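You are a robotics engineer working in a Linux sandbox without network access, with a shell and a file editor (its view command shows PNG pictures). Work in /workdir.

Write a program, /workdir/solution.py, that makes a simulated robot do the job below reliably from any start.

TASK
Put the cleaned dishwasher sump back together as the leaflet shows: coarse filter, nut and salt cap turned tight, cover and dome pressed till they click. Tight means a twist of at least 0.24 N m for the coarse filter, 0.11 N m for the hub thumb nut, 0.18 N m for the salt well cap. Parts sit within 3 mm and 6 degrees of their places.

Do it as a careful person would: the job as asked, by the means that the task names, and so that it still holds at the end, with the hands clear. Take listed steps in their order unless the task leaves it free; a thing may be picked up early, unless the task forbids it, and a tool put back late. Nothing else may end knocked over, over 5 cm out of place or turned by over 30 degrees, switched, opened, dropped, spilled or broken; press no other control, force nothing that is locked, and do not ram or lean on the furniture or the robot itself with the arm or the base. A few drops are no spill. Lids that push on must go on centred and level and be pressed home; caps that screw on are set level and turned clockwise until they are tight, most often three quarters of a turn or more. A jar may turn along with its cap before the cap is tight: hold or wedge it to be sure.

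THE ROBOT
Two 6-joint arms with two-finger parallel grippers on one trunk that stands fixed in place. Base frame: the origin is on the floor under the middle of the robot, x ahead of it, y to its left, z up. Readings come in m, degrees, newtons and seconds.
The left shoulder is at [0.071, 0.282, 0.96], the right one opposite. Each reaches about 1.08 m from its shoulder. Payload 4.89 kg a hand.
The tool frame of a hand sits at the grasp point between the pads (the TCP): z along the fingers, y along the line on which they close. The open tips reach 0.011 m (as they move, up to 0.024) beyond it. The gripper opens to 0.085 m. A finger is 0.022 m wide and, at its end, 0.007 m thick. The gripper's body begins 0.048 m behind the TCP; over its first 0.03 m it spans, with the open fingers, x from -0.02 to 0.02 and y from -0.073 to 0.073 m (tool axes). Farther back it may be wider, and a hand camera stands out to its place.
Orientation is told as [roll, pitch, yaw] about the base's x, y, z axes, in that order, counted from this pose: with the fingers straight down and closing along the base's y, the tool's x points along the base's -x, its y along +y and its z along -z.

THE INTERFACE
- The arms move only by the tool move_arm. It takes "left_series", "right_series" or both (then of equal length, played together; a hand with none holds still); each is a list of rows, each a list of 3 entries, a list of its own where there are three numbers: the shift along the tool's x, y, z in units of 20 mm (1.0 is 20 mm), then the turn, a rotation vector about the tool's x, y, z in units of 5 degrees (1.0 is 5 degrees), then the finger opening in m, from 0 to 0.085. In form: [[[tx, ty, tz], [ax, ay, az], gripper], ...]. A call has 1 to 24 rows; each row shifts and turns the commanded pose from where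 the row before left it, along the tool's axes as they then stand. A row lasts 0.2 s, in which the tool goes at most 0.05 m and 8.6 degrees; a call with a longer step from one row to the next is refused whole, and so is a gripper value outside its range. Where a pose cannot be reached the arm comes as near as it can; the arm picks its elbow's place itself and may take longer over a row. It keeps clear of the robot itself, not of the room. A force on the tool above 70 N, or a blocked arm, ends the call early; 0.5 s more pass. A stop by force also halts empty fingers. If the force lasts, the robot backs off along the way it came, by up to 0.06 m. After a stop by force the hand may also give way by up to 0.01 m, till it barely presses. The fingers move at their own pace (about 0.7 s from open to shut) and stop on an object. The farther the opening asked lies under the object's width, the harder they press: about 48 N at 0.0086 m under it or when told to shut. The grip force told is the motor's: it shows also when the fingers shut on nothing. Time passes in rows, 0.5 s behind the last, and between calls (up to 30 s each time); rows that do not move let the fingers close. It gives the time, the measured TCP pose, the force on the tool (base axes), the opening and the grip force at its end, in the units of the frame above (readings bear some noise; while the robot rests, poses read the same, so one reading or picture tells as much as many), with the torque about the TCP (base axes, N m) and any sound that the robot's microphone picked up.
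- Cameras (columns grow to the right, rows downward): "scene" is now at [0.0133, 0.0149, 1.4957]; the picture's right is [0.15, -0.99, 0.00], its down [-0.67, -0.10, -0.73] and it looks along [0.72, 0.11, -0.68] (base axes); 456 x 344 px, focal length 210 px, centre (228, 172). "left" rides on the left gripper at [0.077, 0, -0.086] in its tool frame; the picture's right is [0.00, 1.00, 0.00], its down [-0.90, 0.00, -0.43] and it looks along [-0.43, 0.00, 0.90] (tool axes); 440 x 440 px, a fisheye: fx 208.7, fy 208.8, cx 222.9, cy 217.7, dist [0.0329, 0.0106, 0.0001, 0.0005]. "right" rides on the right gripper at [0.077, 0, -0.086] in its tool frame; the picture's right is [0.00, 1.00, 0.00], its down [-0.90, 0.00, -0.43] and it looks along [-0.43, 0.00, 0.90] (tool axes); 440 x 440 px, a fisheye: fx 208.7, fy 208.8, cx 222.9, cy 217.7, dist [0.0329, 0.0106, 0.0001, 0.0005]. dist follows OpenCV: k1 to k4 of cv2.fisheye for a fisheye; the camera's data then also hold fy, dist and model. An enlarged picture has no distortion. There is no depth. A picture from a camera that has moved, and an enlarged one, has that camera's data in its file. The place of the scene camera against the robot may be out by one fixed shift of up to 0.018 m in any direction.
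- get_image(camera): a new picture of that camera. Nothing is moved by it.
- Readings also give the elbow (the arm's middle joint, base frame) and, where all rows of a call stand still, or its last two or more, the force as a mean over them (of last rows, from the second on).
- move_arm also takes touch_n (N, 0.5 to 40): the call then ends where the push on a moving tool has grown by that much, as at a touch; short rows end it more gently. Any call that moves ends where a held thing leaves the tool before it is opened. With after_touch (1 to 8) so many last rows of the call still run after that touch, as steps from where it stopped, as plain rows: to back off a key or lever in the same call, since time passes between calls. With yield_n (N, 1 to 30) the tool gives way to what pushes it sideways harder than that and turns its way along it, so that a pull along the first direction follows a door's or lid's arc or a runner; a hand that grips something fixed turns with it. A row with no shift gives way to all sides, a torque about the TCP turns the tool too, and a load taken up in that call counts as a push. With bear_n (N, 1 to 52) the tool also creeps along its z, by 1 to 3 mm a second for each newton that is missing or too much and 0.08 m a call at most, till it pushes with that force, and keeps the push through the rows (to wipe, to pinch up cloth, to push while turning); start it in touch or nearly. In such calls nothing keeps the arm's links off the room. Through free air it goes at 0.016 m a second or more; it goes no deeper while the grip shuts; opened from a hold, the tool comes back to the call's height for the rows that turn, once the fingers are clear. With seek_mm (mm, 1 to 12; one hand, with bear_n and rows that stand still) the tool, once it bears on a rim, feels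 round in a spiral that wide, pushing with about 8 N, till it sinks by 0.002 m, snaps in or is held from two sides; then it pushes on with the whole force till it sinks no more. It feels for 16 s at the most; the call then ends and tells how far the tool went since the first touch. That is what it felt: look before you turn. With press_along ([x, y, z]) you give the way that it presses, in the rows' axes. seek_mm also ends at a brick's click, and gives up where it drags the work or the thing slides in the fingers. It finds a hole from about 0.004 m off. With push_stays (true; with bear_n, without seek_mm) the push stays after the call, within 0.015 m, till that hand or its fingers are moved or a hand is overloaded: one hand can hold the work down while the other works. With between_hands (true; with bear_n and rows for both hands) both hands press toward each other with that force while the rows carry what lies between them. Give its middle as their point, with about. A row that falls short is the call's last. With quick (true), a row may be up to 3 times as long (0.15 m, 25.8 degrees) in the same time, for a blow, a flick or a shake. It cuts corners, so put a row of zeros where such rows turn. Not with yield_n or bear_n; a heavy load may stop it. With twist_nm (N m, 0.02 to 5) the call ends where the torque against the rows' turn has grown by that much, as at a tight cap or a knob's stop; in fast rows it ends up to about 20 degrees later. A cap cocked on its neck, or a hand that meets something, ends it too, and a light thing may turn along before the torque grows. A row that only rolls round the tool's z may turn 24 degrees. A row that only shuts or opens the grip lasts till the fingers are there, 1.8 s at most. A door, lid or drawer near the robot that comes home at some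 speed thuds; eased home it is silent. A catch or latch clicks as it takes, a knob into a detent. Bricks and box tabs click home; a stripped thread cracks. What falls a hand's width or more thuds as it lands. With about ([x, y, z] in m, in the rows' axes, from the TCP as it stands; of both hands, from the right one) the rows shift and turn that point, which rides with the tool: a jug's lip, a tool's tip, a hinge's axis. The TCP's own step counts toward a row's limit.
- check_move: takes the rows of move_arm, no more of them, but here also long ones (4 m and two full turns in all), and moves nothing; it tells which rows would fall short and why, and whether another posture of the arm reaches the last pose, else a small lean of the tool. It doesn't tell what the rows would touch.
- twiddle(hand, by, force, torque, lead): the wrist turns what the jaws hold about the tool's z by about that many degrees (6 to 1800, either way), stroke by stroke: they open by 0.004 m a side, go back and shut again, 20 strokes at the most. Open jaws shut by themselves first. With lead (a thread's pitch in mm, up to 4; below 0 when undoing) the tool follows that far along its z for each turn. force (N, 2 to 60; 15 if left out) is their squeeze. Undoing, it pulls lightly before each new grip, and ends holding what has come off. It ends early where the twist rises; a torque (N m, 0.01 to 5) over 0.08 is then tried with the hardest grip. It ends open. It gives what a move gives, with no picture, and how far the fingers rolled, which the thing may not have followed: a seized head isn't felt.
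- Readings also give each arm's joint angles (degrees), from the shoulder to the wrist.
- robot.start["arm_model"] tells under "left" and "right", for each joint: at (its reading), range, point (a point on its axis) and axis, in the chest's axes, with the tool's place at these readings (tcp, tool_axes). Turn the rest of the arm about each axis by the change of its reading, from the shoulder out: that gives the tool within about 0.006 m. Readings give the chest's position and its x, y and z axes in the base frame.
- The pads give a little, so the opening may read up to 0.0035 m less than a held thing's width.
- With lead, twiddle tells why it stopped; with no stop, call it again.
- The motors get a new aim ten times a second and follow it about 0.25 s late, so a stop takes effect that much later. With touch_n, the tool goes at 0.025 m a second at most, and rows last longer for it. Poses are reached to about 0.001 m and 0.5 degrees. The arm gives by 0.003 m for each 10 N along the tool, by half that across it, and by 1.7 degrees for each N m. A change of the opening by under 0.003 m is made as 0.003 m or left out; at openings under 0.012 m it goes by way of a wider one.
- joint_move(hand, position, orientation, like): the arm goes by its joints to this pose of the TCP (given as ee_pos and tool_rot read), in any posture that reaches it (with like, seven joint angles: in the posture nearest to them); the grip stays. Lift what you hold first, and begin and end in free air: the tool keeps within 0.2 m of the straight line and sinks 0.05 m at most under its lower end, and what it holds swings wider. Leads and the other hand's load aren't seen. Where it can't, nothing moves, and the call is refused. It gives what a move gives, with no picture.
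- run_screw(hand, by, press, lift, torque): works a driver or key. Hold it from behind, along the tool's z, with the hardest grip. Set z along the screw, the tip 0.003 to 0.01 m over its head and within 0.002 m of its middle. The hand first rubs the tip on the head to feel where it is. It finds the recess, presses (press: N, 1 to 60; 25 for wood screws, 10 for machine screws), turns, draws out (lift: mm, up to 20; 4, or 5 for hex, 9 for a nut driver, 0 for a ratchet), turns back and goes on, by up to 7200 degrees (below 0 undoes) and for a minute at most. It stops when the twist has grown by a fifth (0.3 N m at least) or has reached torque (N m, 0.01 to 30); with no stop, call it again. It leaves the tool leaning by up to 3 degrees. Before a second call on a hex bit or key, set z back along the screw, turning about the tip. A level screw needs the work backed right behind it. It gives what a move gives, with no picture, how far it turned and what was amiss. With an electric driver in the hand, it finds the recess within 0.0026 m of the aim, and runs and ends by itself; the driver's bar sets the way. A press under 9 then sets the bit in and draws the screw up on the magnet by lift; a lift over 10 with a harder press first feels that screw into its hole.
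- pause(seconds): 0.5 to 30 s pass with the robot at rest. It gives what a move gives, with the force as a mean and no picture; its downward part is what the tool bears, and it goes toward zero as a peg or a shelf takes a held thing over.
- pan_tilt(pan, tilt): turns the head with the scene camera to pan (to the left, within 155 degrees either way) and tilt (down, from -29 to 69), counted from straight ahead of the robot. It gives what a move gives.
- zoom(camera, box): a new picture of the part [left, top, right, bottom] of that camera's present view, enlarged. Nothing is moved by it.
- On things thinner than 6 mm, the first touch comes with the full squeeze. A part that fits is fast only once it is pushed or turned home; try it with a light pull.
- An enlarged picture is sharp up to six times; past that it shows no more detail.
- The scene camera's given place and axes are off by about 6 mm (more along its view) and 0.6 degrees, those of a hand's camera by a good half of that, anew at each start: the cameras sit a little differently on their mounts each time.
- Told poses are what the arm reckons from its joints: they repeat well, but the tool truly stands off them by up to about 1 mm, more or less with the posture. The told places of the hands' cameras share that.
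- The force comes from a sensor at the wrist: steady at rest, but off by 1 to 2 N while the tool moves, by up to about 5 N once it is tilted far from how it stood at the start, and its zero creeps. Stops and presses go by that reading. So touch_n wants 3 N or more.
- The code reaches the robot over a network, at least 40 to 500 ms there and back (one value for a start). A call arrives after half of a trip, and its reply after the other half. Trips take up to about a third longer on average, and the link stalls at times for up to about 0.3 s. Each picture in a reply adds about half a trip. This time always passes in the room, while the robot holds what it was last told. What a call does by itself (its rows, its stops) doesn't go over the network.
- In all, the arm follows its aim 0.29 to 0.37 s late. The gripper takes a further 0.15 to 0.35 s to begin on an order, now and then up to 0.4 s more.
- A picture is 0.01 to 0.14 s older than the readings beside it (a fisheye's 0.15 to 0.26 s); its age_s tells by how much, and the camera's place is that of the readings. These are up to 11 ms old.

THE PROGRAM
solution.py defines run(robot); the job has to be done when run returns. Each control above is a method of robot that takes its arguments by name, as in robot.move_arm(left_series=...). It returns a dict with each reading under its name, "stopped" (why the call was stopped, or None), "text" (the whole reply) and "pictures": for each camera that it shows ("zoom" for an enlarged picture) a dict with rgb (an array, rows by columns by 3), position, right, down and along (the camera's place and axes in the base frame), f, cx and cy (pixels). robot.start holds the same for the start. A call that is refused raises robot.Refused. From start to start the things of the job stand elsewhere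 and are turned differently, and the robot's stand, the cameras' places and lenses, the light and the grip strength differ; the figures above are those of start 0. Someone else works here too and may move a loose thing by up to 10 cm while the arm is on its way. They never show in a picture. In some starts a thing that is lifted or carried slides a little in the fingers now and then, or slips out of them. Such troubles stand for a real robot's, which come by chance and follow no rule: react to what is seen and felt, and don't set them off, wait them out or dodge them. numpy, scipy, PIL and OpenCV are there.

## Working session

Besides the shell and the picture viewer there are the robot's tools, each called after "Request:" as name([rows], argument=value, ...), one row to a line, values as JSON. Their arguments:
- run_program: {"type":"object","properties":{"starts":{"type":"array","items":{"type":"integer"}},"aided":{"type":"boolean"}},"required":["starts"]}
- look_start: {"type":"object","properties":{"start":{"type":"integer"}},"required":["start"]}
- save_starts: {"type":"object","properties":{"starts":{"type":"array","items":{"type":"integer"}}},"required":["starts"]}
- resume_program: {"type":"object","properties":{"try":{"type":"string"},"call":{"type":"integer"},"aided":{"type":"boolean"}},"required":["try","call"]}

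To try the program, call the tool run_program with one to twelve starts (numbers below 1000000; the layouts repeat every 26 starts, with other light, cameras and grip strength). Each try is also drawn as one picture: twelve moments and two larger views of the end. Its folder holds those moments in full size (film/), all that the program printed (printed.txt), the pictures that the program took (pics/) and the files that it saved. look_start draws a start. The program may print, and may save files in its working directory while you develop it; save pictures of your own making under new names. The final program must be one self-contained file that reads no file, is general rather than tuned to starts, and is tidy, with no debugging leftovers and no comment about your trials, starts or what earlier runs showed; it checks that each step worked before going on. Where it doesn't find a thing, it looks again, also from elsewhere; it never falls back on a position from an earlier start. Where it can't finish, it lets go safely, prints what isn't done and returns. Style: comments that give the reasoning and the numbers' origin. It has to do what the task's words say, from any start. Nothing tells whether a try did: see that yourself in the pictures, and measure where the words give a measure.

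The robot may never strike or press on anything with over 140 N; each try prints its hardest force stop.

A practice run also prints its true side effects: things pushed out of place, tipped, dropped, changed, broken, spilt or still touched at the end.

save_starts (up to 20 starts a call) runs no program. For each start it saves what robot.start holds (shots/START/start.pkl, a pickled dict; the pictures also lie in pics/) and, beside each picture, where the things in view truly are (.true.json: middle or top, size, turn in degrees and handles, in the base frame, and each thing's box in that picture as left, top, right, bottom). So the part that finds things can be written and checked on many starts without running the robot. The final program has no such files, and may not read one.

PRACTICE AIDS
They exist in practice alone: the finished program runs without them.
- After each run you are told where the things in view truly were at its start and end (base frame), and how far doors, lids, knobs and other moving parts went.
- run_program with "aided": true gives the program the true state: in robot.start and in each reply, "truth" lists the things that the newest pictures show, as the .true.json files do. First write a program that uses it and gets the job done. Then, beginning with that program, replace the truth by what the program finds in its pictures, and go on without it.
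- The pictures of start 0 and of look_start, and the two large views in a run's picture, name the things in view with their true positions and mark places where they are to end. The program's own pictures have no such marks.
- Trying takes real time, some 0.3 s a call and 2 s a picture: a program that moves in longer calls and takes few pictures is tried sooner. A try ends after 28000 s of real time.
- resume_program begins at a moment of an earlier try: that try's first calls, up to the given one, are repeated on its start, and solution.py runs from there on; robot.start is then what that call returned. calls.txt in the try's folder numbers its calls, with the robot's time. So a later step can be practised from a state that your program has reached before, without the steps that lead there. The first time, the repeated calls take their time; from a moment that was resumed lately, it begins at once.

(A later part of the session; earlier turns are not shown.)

```bash
cd /workdir; ls; wc -l src/*.py dev/*.py tools/*.py; cat src/a_geometry.py
```

```text
dev
pics
runs
shots
solution.py
src
start0
tools
view
   243 src/a_geometry.py
   138 src/b_models.py
   276 src/c_vision.py
   101 src/d_body.py
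   284 src/e_arm.py
   331 src/f_scene.py
    55 dev/base.py
    20 dev/e1.py
    16 dev/e2.py
    12 dev/e3.py
    28 dev/e4.py
    46 dev/e5.py
    31 dev/e6.py
    20 dev/e7.py
    37 dev/eh.py
   104 dev/kin.py
    19 dev/t_survey.py
    15 tools/col.py
    16 tools/grip.py
   121 tools/meas.py
    14 tools/mont.py
    29 tools/panfit.py
    14 tools/panfit2.py
    15 tools/panfit3.py
    42 tools/partfit.py
    43 tools/partfit2.py
    10 tools/partfit3.py
    13 tools/t1.py
    14 tools/truth.py
     8 tools/v.py
  2115 total
"""Puts the dishwasher sump back together in the leaflet's order.

Every thing has a small model (tubes and boxes, measured from enlarged
pictures). The models are found in the hand cameras' pictures by their edges
and colours, and they also serve to keep hands and arms off the room. For each
part the program looks, plans a grasp that works both where the part lies and
at its seat (setting it down in between if there is none), looks at the part in
the fingers and at the pan, feels the part home, and looks at the result.

Poses are 4 x 4 matrices in the base frame, in metres; most helpers also take
whole arrays of them. Models are written in millimetres, angles in degrees.
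"""
import itertools
import math
from dataclasses import dataclass

import cv2
import numpy as np
from scipy.spatial.transform import Rotation

MM = 1e-3
UP = np.array([0.0, 0.0, 1.0])
RANDOM = np.random.default_rng(0)


class Trouble(Exception):
    """A step did not work out; whoever catches this looks again or gives up."""


# ------------------------------------------------------------------ geometry

def frame(rotation=np.eye(3), position=np.zeros(3)):
    rotation, position = np.asarray(rotation), np.asarray(position)
    pose = np.zeros(np.broadcast_shapes(rotation.shape[:-2], position.shape[:-1]) + (4, 4))
    pose[..., :3, :3], pose[..., :3, 3], pose[..., 3, 3] = rotation, position, 1
    return pose


def shift(x=0.0, y=0.0, z=0.0):
    return frame(position=np.stack(np.broadcast_arrays(x, y, z), -1))


def turn(axis, degrees):
    """A turn about the x, y or z axis."""
    angle = np.radians(degrees)
    i, j = {"x": (1, 2), "y": (2, 0), "z": (0, 1)}[axis]
    pose = np.tile(np.eye(4), np.shape(angle) + (1, 1))
    pose[..., i, i] = pose[..., j, j] = np.cos(angle)
    pose[..., j, i], pose[..., i, j] = np.sin(angle), -np.sin(angle)
    return pose


def inverse(pose):
    back = np.swapaxes(pose[..., :3, :3], -1, -2)
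    return frame(back, -(back @ pose[..., :3, 3:])[..., 0])


def apply(pose, points):
    return points @ np.swapaxes(pose[..., :3, :3], -1, -2) + pose[..., None, :3, 3]


def nudged(pose, step):
    """The pose shifted by step[:3] and turned about its origin by step[3:] (radians, base axes)."""
    step = np.asarray(step, float)
    turned = Rotation.from_rotvec(step[..., 3:].reshape(-1, 3)).as_matrix().reshape(step.shape[:-1] + (3, 3))
    return frame(turned @ pose[..., :3, :3], pose[..., :3, 3] + step[..., :3])


def offset(start, end):
    """The step that nudges start onto end."""
    return np.r_[end[:3, 3] - start[:3, 3], Rotation.from_matrix(end[:3, :3] @ start[:3, :3].T).as_rotvec()]


def raised(pose, height):
    return shift(z=height) @ pose


def unit(vector):
    return vector / (np.linalg.norm(vector, axis=-1, keepdims=True) + 1e-12)


def angle_between(a, b):
    return np.degrees(np.arccos(np.clip(np.sum(unit(a) * unit(b), -1), -1, 1)))


def tilt(pose):
    return angle_between(pose[..., :3, 2], UP)


def heading(pose):
    return math.degrees(math.atan2(pose[1, 0] - pose[0, 1], pose[0, 0] + pose[1, 1]))


def wrap(degrees):
    return (degrees + 180) % 360 - 180


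def combine(*pose_sets):
    """Every product of one pose from each set, as one flat array."""
    poses = np.eye(4)[None]
    for others in pose_sets:
        poses = (poses[:, None] @ np.reshape(others, (1, -1, 4, 4))).reshape(-1, 4, 4)
    return poses


def grid(half_x, half_y, step):
    """Level shifts that cover a rectangle round the origin."""
    x, y = (np.arange(-round(half / step), round(half / step) + 1) * step for half in (half_x, half_y))
    return shift(*np.meshgrid(x, y)).reshape(-1, 4, 4)


# -------------------------------------------------------------------- shapes

class Shape:
    """Upright tubes and boxes, added or cut away in turn, with the edges that pictures show of them.

    An edge's weight says how surely it shows. Top edges always do; upright
    faces mirror the board at a grazing view, so their edges count for less.
    """

    def __init__(self, spacing=2.5):
        self.spacing = spacing      # mm between edge points
        self.solids = []            # (is cut away, is a box, numbers in metres)
        self.walls = []             # round walls, whose outline depends on the view
        self.edges = np.zeros((0, 4, 3))  # point, tangent and the normals of the two faces
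        self.weights = np.zeros(0)
        self.low, self.high = np.full(3, np.inf), np.full(3, -np.inf)

    def _edge(self, weight, points, *directions):
        if weight:
            self.edges = np.r_[self.edges, np.stack(np.broadcast_arrays(points * MM, *directions), 1)]
            self.weights = np.r_[self.weights, np.full(len(points), weight)]

    def _solid(self, cut, is_box, numbers, low, high):
        self.solids.append((cut, is_box, np.array(numbers, float) * MM))
        if not cut:
            self.low = np.minimum(self.low, np.array(low) * MM)
            self.high = np.maximum(self.high, np.array(high) * MM)

    def circle(self, radius, z, weight, at=(0, 0), outward=1, upward=1):
        angles = np.linspace(0, 2 * np.pi, max(12, round(2 * np.pi * radius / self.spacing)), endpoint=False)
        out = np.stack([np.cos(angles), np.sin(angles), 0 * angles], 1)
        self._edge(weight, out * radius + [*at, z], np.cross(UP, out), outward * out, upward * UP)
        return self

    def line(self, start, end, weight, normal, other=UP):
        along = np.subtract(end, start)
        count = max(2, round(np.linalg.norm(along) / self.spacing))
        self._edge(weight, start + np.outer((np.arange(count) + 0.5) / count, along), unit(along), normal, other)
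        return self

    def tube(self, radius, z0, z1, bore=0, at=(0, 0), top=1.0, side=0.5, foot=0.5, bevel=0):
        self._solid(False, False, [*at, bore, radius, z0, z1],
                    [at[0] - radius, at[1] - radius, z0], [at[0] + radius, at[1] + radius, z1])
        if side:
            self.walls.append((np.array([*at, radius, z0, z1 - bevel]) * MM, side))
        self.circle(radius - bevel, z1, top, at).circle(radius, z0, foot, at, upward=-1)
        if bore:
            self.circle(bore, z1, top, at, outward=-1).circle(bore, z0, foot, at, outward=-1, upward=-1)
        return self

    def hole(self, radius, z0, z1, at=(0, 0), top=1.0, foot=0.5):
        self._solid(True, False, [*at, 0, radius, z0, z1 + 1], None, None)
        return self.circle(radius, z1, top, at, outward=-1).circle(radius, z0, foot, at, outward=-1, upward=-1)

    def box(self, x0, x1, y0, y1, z0, z1, top=0.0, side=0.0, foot=0.0, cut=False):
        self._solid(cut, True, [x0, y0, z0, x1, y1, z1 + 50 * cut], [x0, y0, z0], [x1, y1, z1])
        corners = [(x0, y0), (x1, y0), (x1, y1), (x0, y1)]
        normals = np.array([[0, -1, 0], [1, 0, 0], [0, 1, 0], [-1, 0, 0]]) * (-1 if cut else 1)
        for i in range(4):
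            a, b = corners[i], corners[(i + 1) % 4]
            self.line((*a, z1), (*b, z1), top, normals[i])
            self.line((*a, z0), (*b, z0), foot, normals[i], -UP)
            self.line((*a, z0), (*a, z1), side, normals[i], normals[i - 1])
        return self

    @property
    def middle(self):
        return (self.low + self.high) / 2

    @property
    def radius(self):
        return np.linalg.norm(self.high - self.low) / 2

    def distance(self, points):
        """Signed distance from the surface, in the shape's own frame."""
        result = np.full(points.shape[:-1], np.inf)
        for cut, is_box, n in self.solids:
            if is_box:
                a, b, c = (np.maximum(n[i] - points[..., i], points[..., i] - n[i + 3]) for i in range(3))
            else:
                r = np.hypot(points[..., 0] - n[0], points[..., 1] - n[1])
                a, b = r - n[3], n[2] - r if n[2] else r - n[3] - 1
                c = np.maximum(n[4] - points[..., 2], points[..., 2] - n[5])
            outside = np.sqrt(np.maximum(a, 0) ** 2 + np.maximum(b, 0) ** 2 + np.maximum(c, 0) ** 2)
            d = outside + np.minimum(np.maximum(np.maximum(a, b), c), 0)
            result = np.maximum(result, -d) if cut else np.minimum(result, d)
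        return result

    def outline(self, eyes, every=1):
        """Edge points, tangents and weights as seen from each eye; what faces away weighs nothing."""
        edges = self.edges[::every]
        facing = (eyes @ edges[:, 2].T > np.sum(edges[:, 0] * edges[:, 2], 1)) \
            | (eyes @ edges[:, 3].T > np.sum(edges[:, 0] * edges[:, 3], 1))
        points = [np.broadcast_to(edges[:, 0], (len(eyes), len(edges), 3))]
        tangents, weights = [edges[:, 1]], [facing * self.weights[::every]]
        for (x, y, radius, z0, z1), weight in self.walls:
            count = max(1, round((z1 - z0) / MM / self.spacing / every))
            dx, dy = eyes[:, :1] - x, eyes[:, 1:2] - y
            away = np.hypot(dx, dy)
            for sign in (1, -1):
                angle = np.arctan2(dy, dx) + sign * np.arccos(np.minimum(radius / (away + 1e-9), 1))
                z = z0 + (z1 - z0) * (np.arange(count) + 0.5) / count
                points.append(np.stack(np.broadcast_arrays(x + radius * np.cos(angle),
                                                           y + radius * np.sin(angle), z), -1))
                tangents.append(np.tile(UP, (count, 1)))
                # Seen nearly from above, a wall shrinks to nothing in the picture.
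                weights.append(np.tile(weight * np.clip((away - radius) / np.linalg.norm(eyes, axis=1)[:, None],
                                                        0, 1), count))
        return np.concatenate(points, 1), np.concatenate(tangents), np.concatenate(weights, 1)


class Thing:
    """A shape with its pose (None while unknown) and the points at which its colour shows."""

    def __init__(self, name, shape, pose=None, colour=None, core=None):
        self.name, self.shape, self.pose, self.colour, self.core = name, shape, pose, colour, core

    def centre(self, pose=None):
        return apply(self.pose if pose is None else pose, self.shape.middle[None])[..., 0, :]

    def distance(self, points, reach):
        """Distance of points in the base frame; those clearly beyond reach just get infinity."""
        own = apply(inverse(self.pose), points)
        near = np.max(np.maximum(self.shape.low - own, own - self.shape.high), -1) < reach
        result = np.full(near.shape, np.inf)
        if near.any():
            result[near] = self.shape.distance(own[near])
        return result


def ring_of_points(radius, z, count=8):
    return apply(turn("z", np.arange(count) * 360 / count), np.array([[radius, 0, z]]) * MM)[:, 0]
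```

```bash
cd /workdir; cat src/b_models.py
```

```text
# -------------------------------------------------------------------- models
# All sizes come from fitting these shapes to enlarged pictures taken from
# several sides; they are good to about 0.2 mm. A model's origin is under its
# middle, on the face that it stands on.

DECK = 60.0
PUMP, FILTER, SALT = (-85.2, -47.1), (-18.1, -47.1), (95.1, -50.2)
HUB, FLOAT, FEED = (-0.1, 45.0), (100.1, 60.1), (-126.3, 86.1)


def make_pan():
    shape = Shape(spacing=4)
    shape.box(-148.7, 148.7, -108.6, 108.6, 0, 65.5, top=0.7)
    shape.box(-146.2, 146.2, -106.1, 106.1, DECK, 65.5, top=0.7, foot=0.3, cut=True)
    shape.box(-125.1, 24.9, -92.2, -2.0, 35.5, DECK, top=1.0, foot=0.3, cut=True)
    shape.tube(15.6, 35.5, 39.8, at=PUMP, side=0, foot=0).hole(13.4, 24, 39.8, at=PUMP)
    shape.hole(26.5, 8, 35.5, at=FILTER)
    shape.tube(23.2, DECK, 80.1, bore=19.1, at=SALT, side=0, foot=0)
    shape.tube(13.8, DECK, 90.1, at=HUB, foot=0).tube(7.9, 90.1, 127.3, at=HUB, bevel=1.4)
    shape.tube(18.4, DECK, 63.9, bore=16.5, at=FLOAT, side=0, foot=0).tube(3.9, DECK, 83.1, at=FLOAT, foot=0)
    shape.tube(14.0, DECK, 78, at=FEED, side=0, foot=0).hole(11.0, DECK - 3, 78, at=FEED, foot=0)
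    shape.box(-100, 100, 108, 134, 0, 45)   # somewhere here the drain stub stands out
    return Thing("sump pan", shape, colour="grey", core=apply(grid(0.12, 0.08, 0.08), np.array([[0, 0, 0.05]]))[:, 0])


def make_board():
    shape = Shape(spacing=15).box(-205, 205, -400, 400, -9, 0, top=1.0)
    core = np.array([[x, y, 0] for x in (-185, 0, 185) for y in (-380, -250, 250, 380)]) * MM
    return Thing("board", shape, colour="wood", core=core)


@dataclass
class Grip:
    """Where a part may be held: two opposite faces, or a round wall, between heights z0 and z1 (mm)."""
    width: float
    z0: float
    z1: float
    at: tuple = (0, 0)
    spins: tuple = (0,)     # directions of the fingers that differ despite the part's symmetry


class Part(Thing):
    """A loose part, with its seat in the pan's frame and the way it is fastened there."""

    def __init__(self, name, colour, shape, core, grips, seat, entry, symmetry=24, lying=90,
                 reversible=False, drop=0, click=False, twist=0, thread=0):
        super().__init__(name, shape, colour=colour, core=core)
        self.grips = grips
        self.seat = shift(*np.array(seat) * MM)
        self.entry = entry * MM         # how far above its seat it first meets something
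        self.spins = turn("z", np.arange(symmetry) * 360 / symmetry)
        self.round = symmetry > 2
        self.lying = lying              # its tilt when it lies on its side
        self.reversible = reversible    # the same either way up
        self.drop = drop * MM           # it is let go this far above its seat, where no finger fits lower
        self.click, self.twist = click, twist
        self.thread = thread * MM       # how far it sinks while it is screwed on
        self.seated = False


def make_parts():
    """The parts in the order of the leaflet's steps."""
    def lid(radius, height):
        return Shape().tube(radius, 0, height, bevel=1)

    sieve = Shape(spacing=4).box(-79, 79, -49, 49, 6, 10, top=1.0).box(-73, 73, -43, 43, 0, 6)
    sieve.hole(27.2, -1, 10, at=(32, 0), foot=0).box(-25.2, -14.6, -15.4, 15.4, 10, 24.2, top=0.7, side=0.5)

    fine = Shape().tube(24.9, 0, 5, bore=22.3, top=0).tube(24.5, 5, 54.3, bore=23, top=0, side=0.3, foot=0)
    fine.tube(25.5, 54.3, 66.3, bore=23)

    # The grip fin may stand at any angle, so it is a plain drum without edges.
    coarse = Shape().tube(20.1, 0, 5.9, side=1, foot=1).tube(19.4, 5.9, 49.7, top=0, foot=0, side=1)
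    coarse.tube(26, 49.7, 57.7, side=1, foot=1).tube(19, 57.7, 69.7, top=0, side=0, foot=0)

    spray = Shape(spacing=3).tube(20, 0, 15, bore=9, side=0, foot=0.2)
    for end in (1, -1):
        for x0, x1, half in ((15, 55, 14), (55, 113, 12.5)):
            spray.box(*sorted((end * x0, end * x1)), -half, half, 0, 11)
        for side in (1, -1):
            spray.line((end * 24, side * 13.9, 10.9), (end * 100, side * 10.4, 10.9), 0.6, (0, side, 0))
        spray.line((end * 112.6, -5, 10.9), (end * 112.6, 5, 10.9), 0.6, (end, 0, 0))

    def along_x(xs, y, z):
        return np.array([[x, side * y, z] for x in xs for side in (1, -1)]) * MM

    return [
        Part("check valve", "red", Shape(spacing=2).tube(11.5, 0, 3, top=0.7).tube(5.6, 3, 20.7, foot=0),
             np.r_[ring_of_points(8, 2), ring_of_points(2, 17, 4)], [Grip(11.4, 8, 20.7)],
             (*PUMP, 24), entry=16, lying=108, drop=5),
        Part("pump cover", "white", lid(19.6, 15.2), np.r_[ring_of_points(15, 14), ring_of_points(4, 14, 4)],
             [Grip(39.2, 3, 14.5)], (*PUMP, 35.5), entry=10, click=True),
        Part("sump sieve", "steel", sieve, along_x((-70, -45, -5, 70), 40, 9),
             [Grip(10.6, 11, 24, (-20, 0), (90, 270)), Grip(30.8, 11, 24, (-20, 0), (0, 180))],
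             (FILTER[0] - 32, FILTER[1], DECK - 6), entry=6, symmetry=1, lying=None),
        Part("fine filter", "white", fine, ring_of_points(24.2, 65, 12), [Grip(51, 52, 66)],
             (*FILTER, 8), entry=56),
        Part("coarse filter", "dark", coarse, np.r_[ring_of_points(21, 54), ring_of_points(12, 3, 4)],
             [Grip(52.4, 49.7, 57.7)], (*FILTER, 24.5), entry=50, lying=83, twist=0.24, thread=6),
        Part("feed pipe", "grey", Shape().tube(8.9, 0, 19, top=0).tube(12, 19, 70.2, side=1).hole(6.1, 20, 70.2, foot=0),
             np.r_[ring_of_points(9, 69), ring_of_points(4, 50, 4)], [Grip(24, 52, 70)],
             (*FEED, DECK), entry=18),
        # The seal is soft, so it is taken by its wall; the inner finger stays above the neck.
        Part("salt seal", "dark", Shape().tube(28.9, 0, 8, bore=25.1), ring_of_points(27, 6, 12),
             [Grip(6.4, 0, 8, (0, 25.8), (0, 180))], (*SALT, DECK), entry=20, reversible=True, drop=19),
        Part("float", "orange", Shape().tube(15, 0, 15.7, bore=5.9), ring_of_points(11, 14), [Grip(30, 4, 15.7)],
             (*FLOAT, DECK), entry=23, reversible=True),
        Part("salt well cap", "green", lid(29, 18.8), ring_of_points(20, 17), [Grip(57.6, 3, 18)],
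             (*SALT, 68), entry=12, twist=0.18, thread=6.5),
        Part("float dome", "white", lid(22.3, 28.6), np.r_[ring_of_points(18, 27), ring_of_points(4, 27, 4)],
             [Grip(44.6, 13, 27.5)], (*FLOAT, DECK), entry=23, click=True),
        Part("bearing ring", "yellow", Shape(spacing=2).tube(16, 0, 8.1, bore=9.6), ring_of_points(13, 7),
             [Grip(32, 0, 8.1)], (*HUB, 90.1), entry=37, reversible=True),
        Part("spray arm", "steel", spray, along_x((-95, -60, -15, 15, 60, 95), 5, 10),
             [Grip(40, 2, 15, spins=(0, 12, 24, 156, 168))], (*HUB, 98.2), entry=29, symmetry=2, lying=None),
        Part("hub thumb nut", "blue", lid(16, 17.8), ring_of_points(10, 16), [Grip(31.5, 3, 17)],
             (*HUB, 114), entry=13, twist=0.11, thread=6),
    ]


TABLE_TOP = 0.74    # first guess for the search; the pan's fit then gives the board's true height
BOARD_TOP = TABLE_TOP + 9 * MM


def make_room(board):
    """The fixed things, measured against the middle of the board's top."""
    def block(name, pose, *limits):
        return Thing(name, Shape().box(*limits), pose)

    # The open panel over the left elbow: its lower front corner, the direction
    # of its lower edge, and its lean of 20 degrees toward the robot.
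    panel = board @ shift(-0.556, 0.399, 0.623) @ turn("z", 155.8) @ turn("x", -20)
    return [block("table", board, -225, 500, -900, 650, -700, -9),
            block("leaflet", board, 245, 450, -300, 350, -9, 260),
            block("wall", board, -2000, 1000, 870, 1000, -800, 2000),
            block("panel", panel, 0, 940, -30, 0, 0, 640)]
```

```bash
cd /workdir; cat src/c_vision.py
```

```text
# -------------------------------------------------------------------- vision

# Colours as (log R/G, log B/G), with the camera's cast taken out.
HUES = {"red": (0.85, -0.05), "orange": (0.55, -0.45), "yellow": (0.18, -0.8),
        "green": (-0.5, -0.2), "blue": (-0.35, 0.4)}
WOOD = np.array([0.11, -0.19])
DIRECTIONS = 8      # edge directions that the search tells apart


class View:
    """An enlarged picture of a hand camera: a plain pinhole picture without distortion."""

    def __init__(self, picture, arm):
        self.arm, self.tool, self.gap = arm, arm.pose, arm.gap
        self.told = frame(np.stack([picture[k] for k in ("right", "down", "along")], 1), picture["position"])
        self.focal = np.array([picture["f"], picture.get("fy", picture["f"])])
        self.middle = np.array([picture["cx"], picture["cy"]]) - 0.5
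        self.rgb = picture["rgb"]
        self._cache = {}

    def _kept(self, key, make):
        if key not in self._cache:
            self._cache[key] = make()
        return self._cache[key]

    @property
    def camera(self):
        return self.told @ self.arm.mount

    @property
    def image(self):
        """Logarithms make an edge as strong in the shade as in the light."""
        return self._kept("image", lambda: cv2.GaussianBlur(np.log(self.rgb.astype(np.float32) + 15), (0, 0), 0.8))

    def pixels(self, local):
        return local[..., :2] / np.maximum(local[..., 2:], 0.01) * self.focal + self.middle

    def project(self, points):
        return self.pixels(apply(inverse(self.camera), points))

    def scale(self, point):
        """Pixels per metre at that point."""
        return self.focal[0] / max(apply(inverse(self.camera), point[None])[0, 2], 0.05)

    def lookup(self, uv):
        """Rows and columns of the pixels, and whether they lie in the picture and beside the fingers."""
        def unhidden():
            mask = np.zeros(self.rgb.shape[:2], np.uint8)
            mask[4:-4, 4:-4] = 1
            for corners in finger_boxes(self.gap):
                hull = cv2.convexHull(self.project(apply(self.tool, corners)).round().astype(np.int32))
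                cv2.fillConvexPoly(mask, hull, 0)
            return mask.astype(bool)

        mask = self._kept("mask", unhidden)
        column, row = (np.clip(uv[..., i] + 0.5, 0, mask.shape[1 - i] - 1).astype(np.int32) for i in (0, 1))
        return row, column, mask[row, column]

    @property
    def grain(self):
        """The usual gradient on plain surfaces, which an edge has to stand out from."""
        def measure():
            return float(np.percentile(np.linalg.norm(np.diff(self.image[::3], axis=1), axis=2), 40)) / math.sqrt(3)
        return self._kept("grain", measure)

    def edge_map(self, reach):
        """Per pixel and direction: how clearly such an edge runs within reach (pixels).

        What answers in every direction, like mesh or print, is taken off.
        """
        def make():
            image = cv2.GaussianBlur(self.image, (0, 0), 0.7)
            gx, gy = cv2.Sobel(image, -1, 1, 0) / 8, cv2.Sobel(image, -1, 0, 1) / 8
            xx, yy, xy = (gx * gx).mean(2), (gy * gy).mean(2), (gx * gy).mean(2)
            energy = np.hypot(xx - yy, 2 * xy)
            strength = energy / (energy + (2 * self.grain + 0.008) ** 2)
            normal = 0.5 * np.arctan2(2 * xy, xx - yy)
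            disc = cv2.getStructuringElement(cv2.MORPH_ELLIPSE, (2 * radius + 1,) * 2)
            layers = [strength * np.sin(normal - i * np.pi / DIRECTIONS) ** 8 for i in range(DIRECTIONS)]
            layers = np.stack([cv2.GaussianBlur(cv2.dilate(a, disc), (0, 0), 0.5 * radius + 0.5) for a in layers], -1)
            return np.clip((layers - 0.6 * np.roll(layers, DIRECTIONS // 2, -1)) * 255, 0, 255).astype(np.uint8)

        radius = min((1, 2, 3, 5, 8, 12, 18), key=lambda r: abs(math.log(r / reach)))
        return self._kept(("edges", radius), make)

    def colour_map(self, colour):
        """Per pixel: how well it has that colour, from 0 to 1."""
        def make():
            image = cv2.GaussianBlur(self.image, (0, 0), 1.0)
            chroma = image[..., [0, 2]] - image[..., 1:2] - self.arm.cast
            light = image.mean(2) - np.median(image[::4, ::4].mean(2))
            if colour in HUES:
                hue = np.array(HUES[colour])
                off_hue = angle_between(chroma, hue)
                match = ramp(np.linalg.norm(chroma, axis=2) / np.linalg.norm(hue), 0.35, 0.55) * ramp(off_hue, 24, 14)
            elif colour == "wood":
                match = ramp(np.linalg.norm(chroma - WOOD, axis=2), 0.16, 0.08)
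            else:
                match = ramp(chroma[..., 0] - chroma[..., 1], 0.22, 0.12) * ramp(np.linalg.norm(chroma, axis=2), 0.3, 0.2)
                if colour == "dark":
                    match *= ramp(light, 0.1, -0.3)
                elif colour == "white":
                    match *= ramp(light, -0.4, -0.1)
            return (match * 255).astype(np.uint8)

        return self._kept(("colour", colour), make)

    def forget(self):
        self._cache = {}


def ramp(value, zero_at, one_at):
    return np.clip((value - zero_at) / (one_at - zero_at), 0, 1)


def colour_score(thing, poses, views):
    """How much of the thing would show its colour. Points inside it fall on it from any side."""
    hits, seen = np.zeros(len(poses)), np.zeros(len(poses))
    for view in views:
        row, column, ok = view.lookup(view.pixels(apply(inverse(view.camera) @ poses, thing.core)))
        hits += (view.colour_map(thing.colour)[row, column] * ok).sum(1) / 255
        seen += ok.sum(1)
    return hits / np.maximum(seen, 0.3 * len(thing.core))


def edge_score(thing, poses, views, reach):
    """How much of the thing's outline would lie within reach (m) of fitting edges."""
    shape = thing.shape
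    every = max(1, len(shape.edges) // 110)
    hits, seen = np.zeros(len(poses)), np.zeros(len(poses))
    whole = np.full(len(poses), 1e-6)
    for view in views:
        relative = inverse(view.camera) @ poses
        centre = thing.centre(relative)
        margin = shape.radius * view.focal[0] / np.maximum(centre[:, 2:], 0.05)
        uv = view.pixels(centre)
        inside = np.flatnonzero(np.all((uv > -margin) & (uv < np.array(view.rgb.shape[1::-1]) + margin), 1))
        if len(inside) == 0:
            continue
        edges = view.edge_map(reach * view.focal[0] / np.median(centre[inside, 2]).clip(0.05))
        for chunk in np.array_split(inside, len(inside) // 3000 + 1):
            pose = relative[chunk]
            points, tangents, weights = shape.outline(inverse(pose)[:, :3, 3], every)
            local, along = apply(pose, points), tangents @ np.swapaxes(pose[:, :3, :3], 1, 2)
            flat = along[..., :2] * local[..., 2:] - local[..., :2] * along[..., 2:]
            direction = np.round(np.arctan2(flat[..., 1], flat[..., 0]) * DIRECTIONS / np.pi).astype(int) % DIRECTIONS
            row, column, ok = view.lookup(view.pixels(local))
            hits[chunk] += (edges[row, column, direction] * weights * ok).sum(1) / 255
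            seen[chunk] += (weights * ok).sum(1)
            whole[chunk] = np.maximum(whole[chunk], weights.sum(1))
    return hits / np.maximum(seen, 0.5 * whole)


def search(thing, poses, views, step, keep=3, lean=1.0, lift=1.0):
    """The best few distinct poses from a grid with that step, each narrowed down by random tries.

    lean and lift say how freely tilt and height may change on the way.
    """
    def score(candidates, reach):
        return edge_score(thing, candidates, views, reach) * (0.3 + colour_score(thing, candidates, views))

    colours = colour_score(thing, poses, views)
    poses = poses[colours >= 0.5 * colours.max()]
    scores, best = score(poses, 0.6 * step), []
    probes = apply(poses, thing.shape.middle + np.array([[0, 0, 0], [0, 0, 0.03], [0.03, 0, 0]]))
    probes = probes[:, :2] if getattr(thing, "round", False) else probes
    while len(best) < keep and scores.max() > 0:
        i = scores.argmax()
        best.append(poses[i])
        scores[np.linalg.norm(probes - probes[i], axis=2).max(1) < 2.5 * step] = 0
    if not best:
        return []
    middle = shift(*thing.shape.middle)
    best = np.array(best) @ middle
    spread = np.array([1, 1, 0.6 * lift, lean, lean, 1]) / np.r_[1, 1, 1, [thing.shape.radius] * 3]
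    for size in 0.5 * step * np.array([1, 0.8, 0.6, 0.45, 0.3, 0.2]):
        steps = RANDOM.normal(size=(len(best), 150, 6)) * spread * size
        steps[:, 0] = 0
        tries = nudged(best[:, None], steps)
        scores = score((tries @ inverse(middle)).reshape(-1, 4, 4), max(size, 0.4 * MM)).reshape(len(best), -1)
        best = tries[np.arange(len(best)), scores.argmax(1)]
    return list(best[np.argsort(-scores.max(1))] @ inverse(middle))


def hidden(points, eye, things):
    """Which points have some thing between them and the eye."""
    rays, result = unit(eye - points), np.zeros(len(points), bool)
    for thing in things:
        back, shape = inverse(thing.pose), thing.shape
        start, way = apply(back, points), rays @ back[:3, :3].T + 1e-9
        ends = np.stack([(shape.low - start) / way, (shape.high - start) / way])
        first, last = np.maximum(ends.min(0).max(1), 0.6 * MM), np.minimum(ends.max(0).min(1), 0.15)
        through = np.flatnonzero((last > first) & ~result)
        if len(through):
            depth = first[through, None] + (last - first)[through, None] * np.linspace(0, 1, 40) ** 1.5
            samples = start[through, None] + way[through, None] * depth[..., None]
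            result[through] = shape.distance(samples).min(1) < -0.3 * MM
    return result


def edge_peaks(view, uv, normals, reach):
    """Along each normal: where the picture's edges lie (pixels from uv) and how far they stand out."""
    steps = np.arange(-reach - 1, reach + 1.01, 0.5)
    sideways = normals[:, ::-1] * [-1, 1]
    profile = 0
    for side in (-2, 0, 2):
        spots = (uv[:, None] + steps[:, None] * normals[:, None] + side * sideways[:, None]).astype(np.float32)
        profile = profile + cv2.remap(view.image, spots[..., 0], spots[..., 1], cv2.INTER_LINEAR,
                                      borderMode=cv2.BORDER_REPLICATE) / 3
    slope = np.linalg.norm(profile[:, 2:] - profile[:, :-2], axis=2) / math.sqrt(3)
    before, here, after = slope[:, :-2], slope[:, 1:-1], slope[:, 2:]
    peak = (here >= after) & (here > before)
    between = 0.25 * (after - before) / np.maximum(2 * here - before - after, 1e-9)
    return steps[2:-2] + between * peak, np.clip(here - 1.5 * view.grain, 0, 0.05) * peak


@dataclass
class Fit:
    pose: np.ndarray
    quality: float              # the share of the visible outline that lies on edges, less for a wrong colour
    information: np.ndarray     # what the pictures alone say of the pose: the inverse of its covariance


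def uncertainty(level, height, lean, spin, axes=np.eye(3)):
    """The information matrix for these spreads (mm and degrees) along and about the given axes."""
    both = np.kron(np.eye(2), axes)
    spreads = np.r_[np.array([level, level, height]) * MM, np.radians([lean, lean, spin])]
    return both @ np.diag(spreads ** -2.0) @ both.T


def fit(thing, pose, views, prior, around=None, others=(), widths=(1.2, 0.9, 0.7, 0.5, 0.4, 0.3, 0.3, 0.3)):
    """Draws the model's outline onto the nearest edges, in ever narrower bands (mm).

    prior is the information that holds the pose near `around` (or where it starts).
    """
    around = pose if around is None else around
    shape, visible = thing.shape, {}
    for width in widths:
        information, pull, matched, total = np.zeros((6, 6)), np.zeros(6), 0.0, 1e-6
        for view in views:
            eye = view.camera[:3, 3]
            points, tangents, weights = shape.outline(apply(inverse(pose), eye[None]))
            points, tangents, weights = apply(pose, points[0]), tangents @ pose[:3, :3].T, weights[0]
            uv = view.project(points)
            if view not in visible:
                ok = (weights > 0) & view.lookup(uv)[2]
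                ok[ok] = ~hidden(points[ok], eye, [Thing("", shape, pose), *others])
                visible[view] = ok
            ok = visible[view]
            if ok.sum() < 8:
                continue
            points, uv, weights = points[ok], uv[ok], weights[ok]
            normals = unit(view.project(points + 1e-4 * tangents[ok]) - uv)[:, ::-1] * [-1, 1]
            band = max(0.7, width * MM * view.scale(thing.centre(pose)))
            places, strengths = edge_peaks(view, uv, normals, math.ceil(3 * band))
            strengths = strengths * np.exp(-0.5 * (places / band) ** 2)
            found = strengths.sum(1)
            misses = (strengths * places).sum(1) / (found + 1e-9)
            trust = weights * found / (found + 0.008)
            matched, total = matched + trust.sum(), total + weights.sum()
            slopes = np.stack([((view.project(points + 1e-5 * axis) - uv) * normals).sum(1) / 1e-5
                               for axis in np.eye(3)], 1)
            slopes = np.c_[slopes, np.cross(points - pose[:3, 3], slopes)]
            # Neighbouring points share their errors: about every fifth counts as a new measurement.
            information += slopes.T @ (slopes * trust[:, None]) / band ** 2 / 5
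            pull += slopes.T @ (trust * misses) / band ** 2 / 5
        pose = nudged(pose, np.linalg.solve(information + prior, 1.3 * pull + prior @ offset(pose, around)))
    colour = colour_score(thing, pose[None], views)[0]
    return Fit(pose, matched / max(total, 0.2 * shape.weights.sum()) * float(ramp(colour, -0.2, 0.6)), information)


def best_fit(thing, poses, views, prior, others=()):
    fits = [fit(thing, pose, views, prior, others=others) for pose in poses]
    return max(fits, key=lambda f: f.quality, default=Fit(None, 0.0, None))
```

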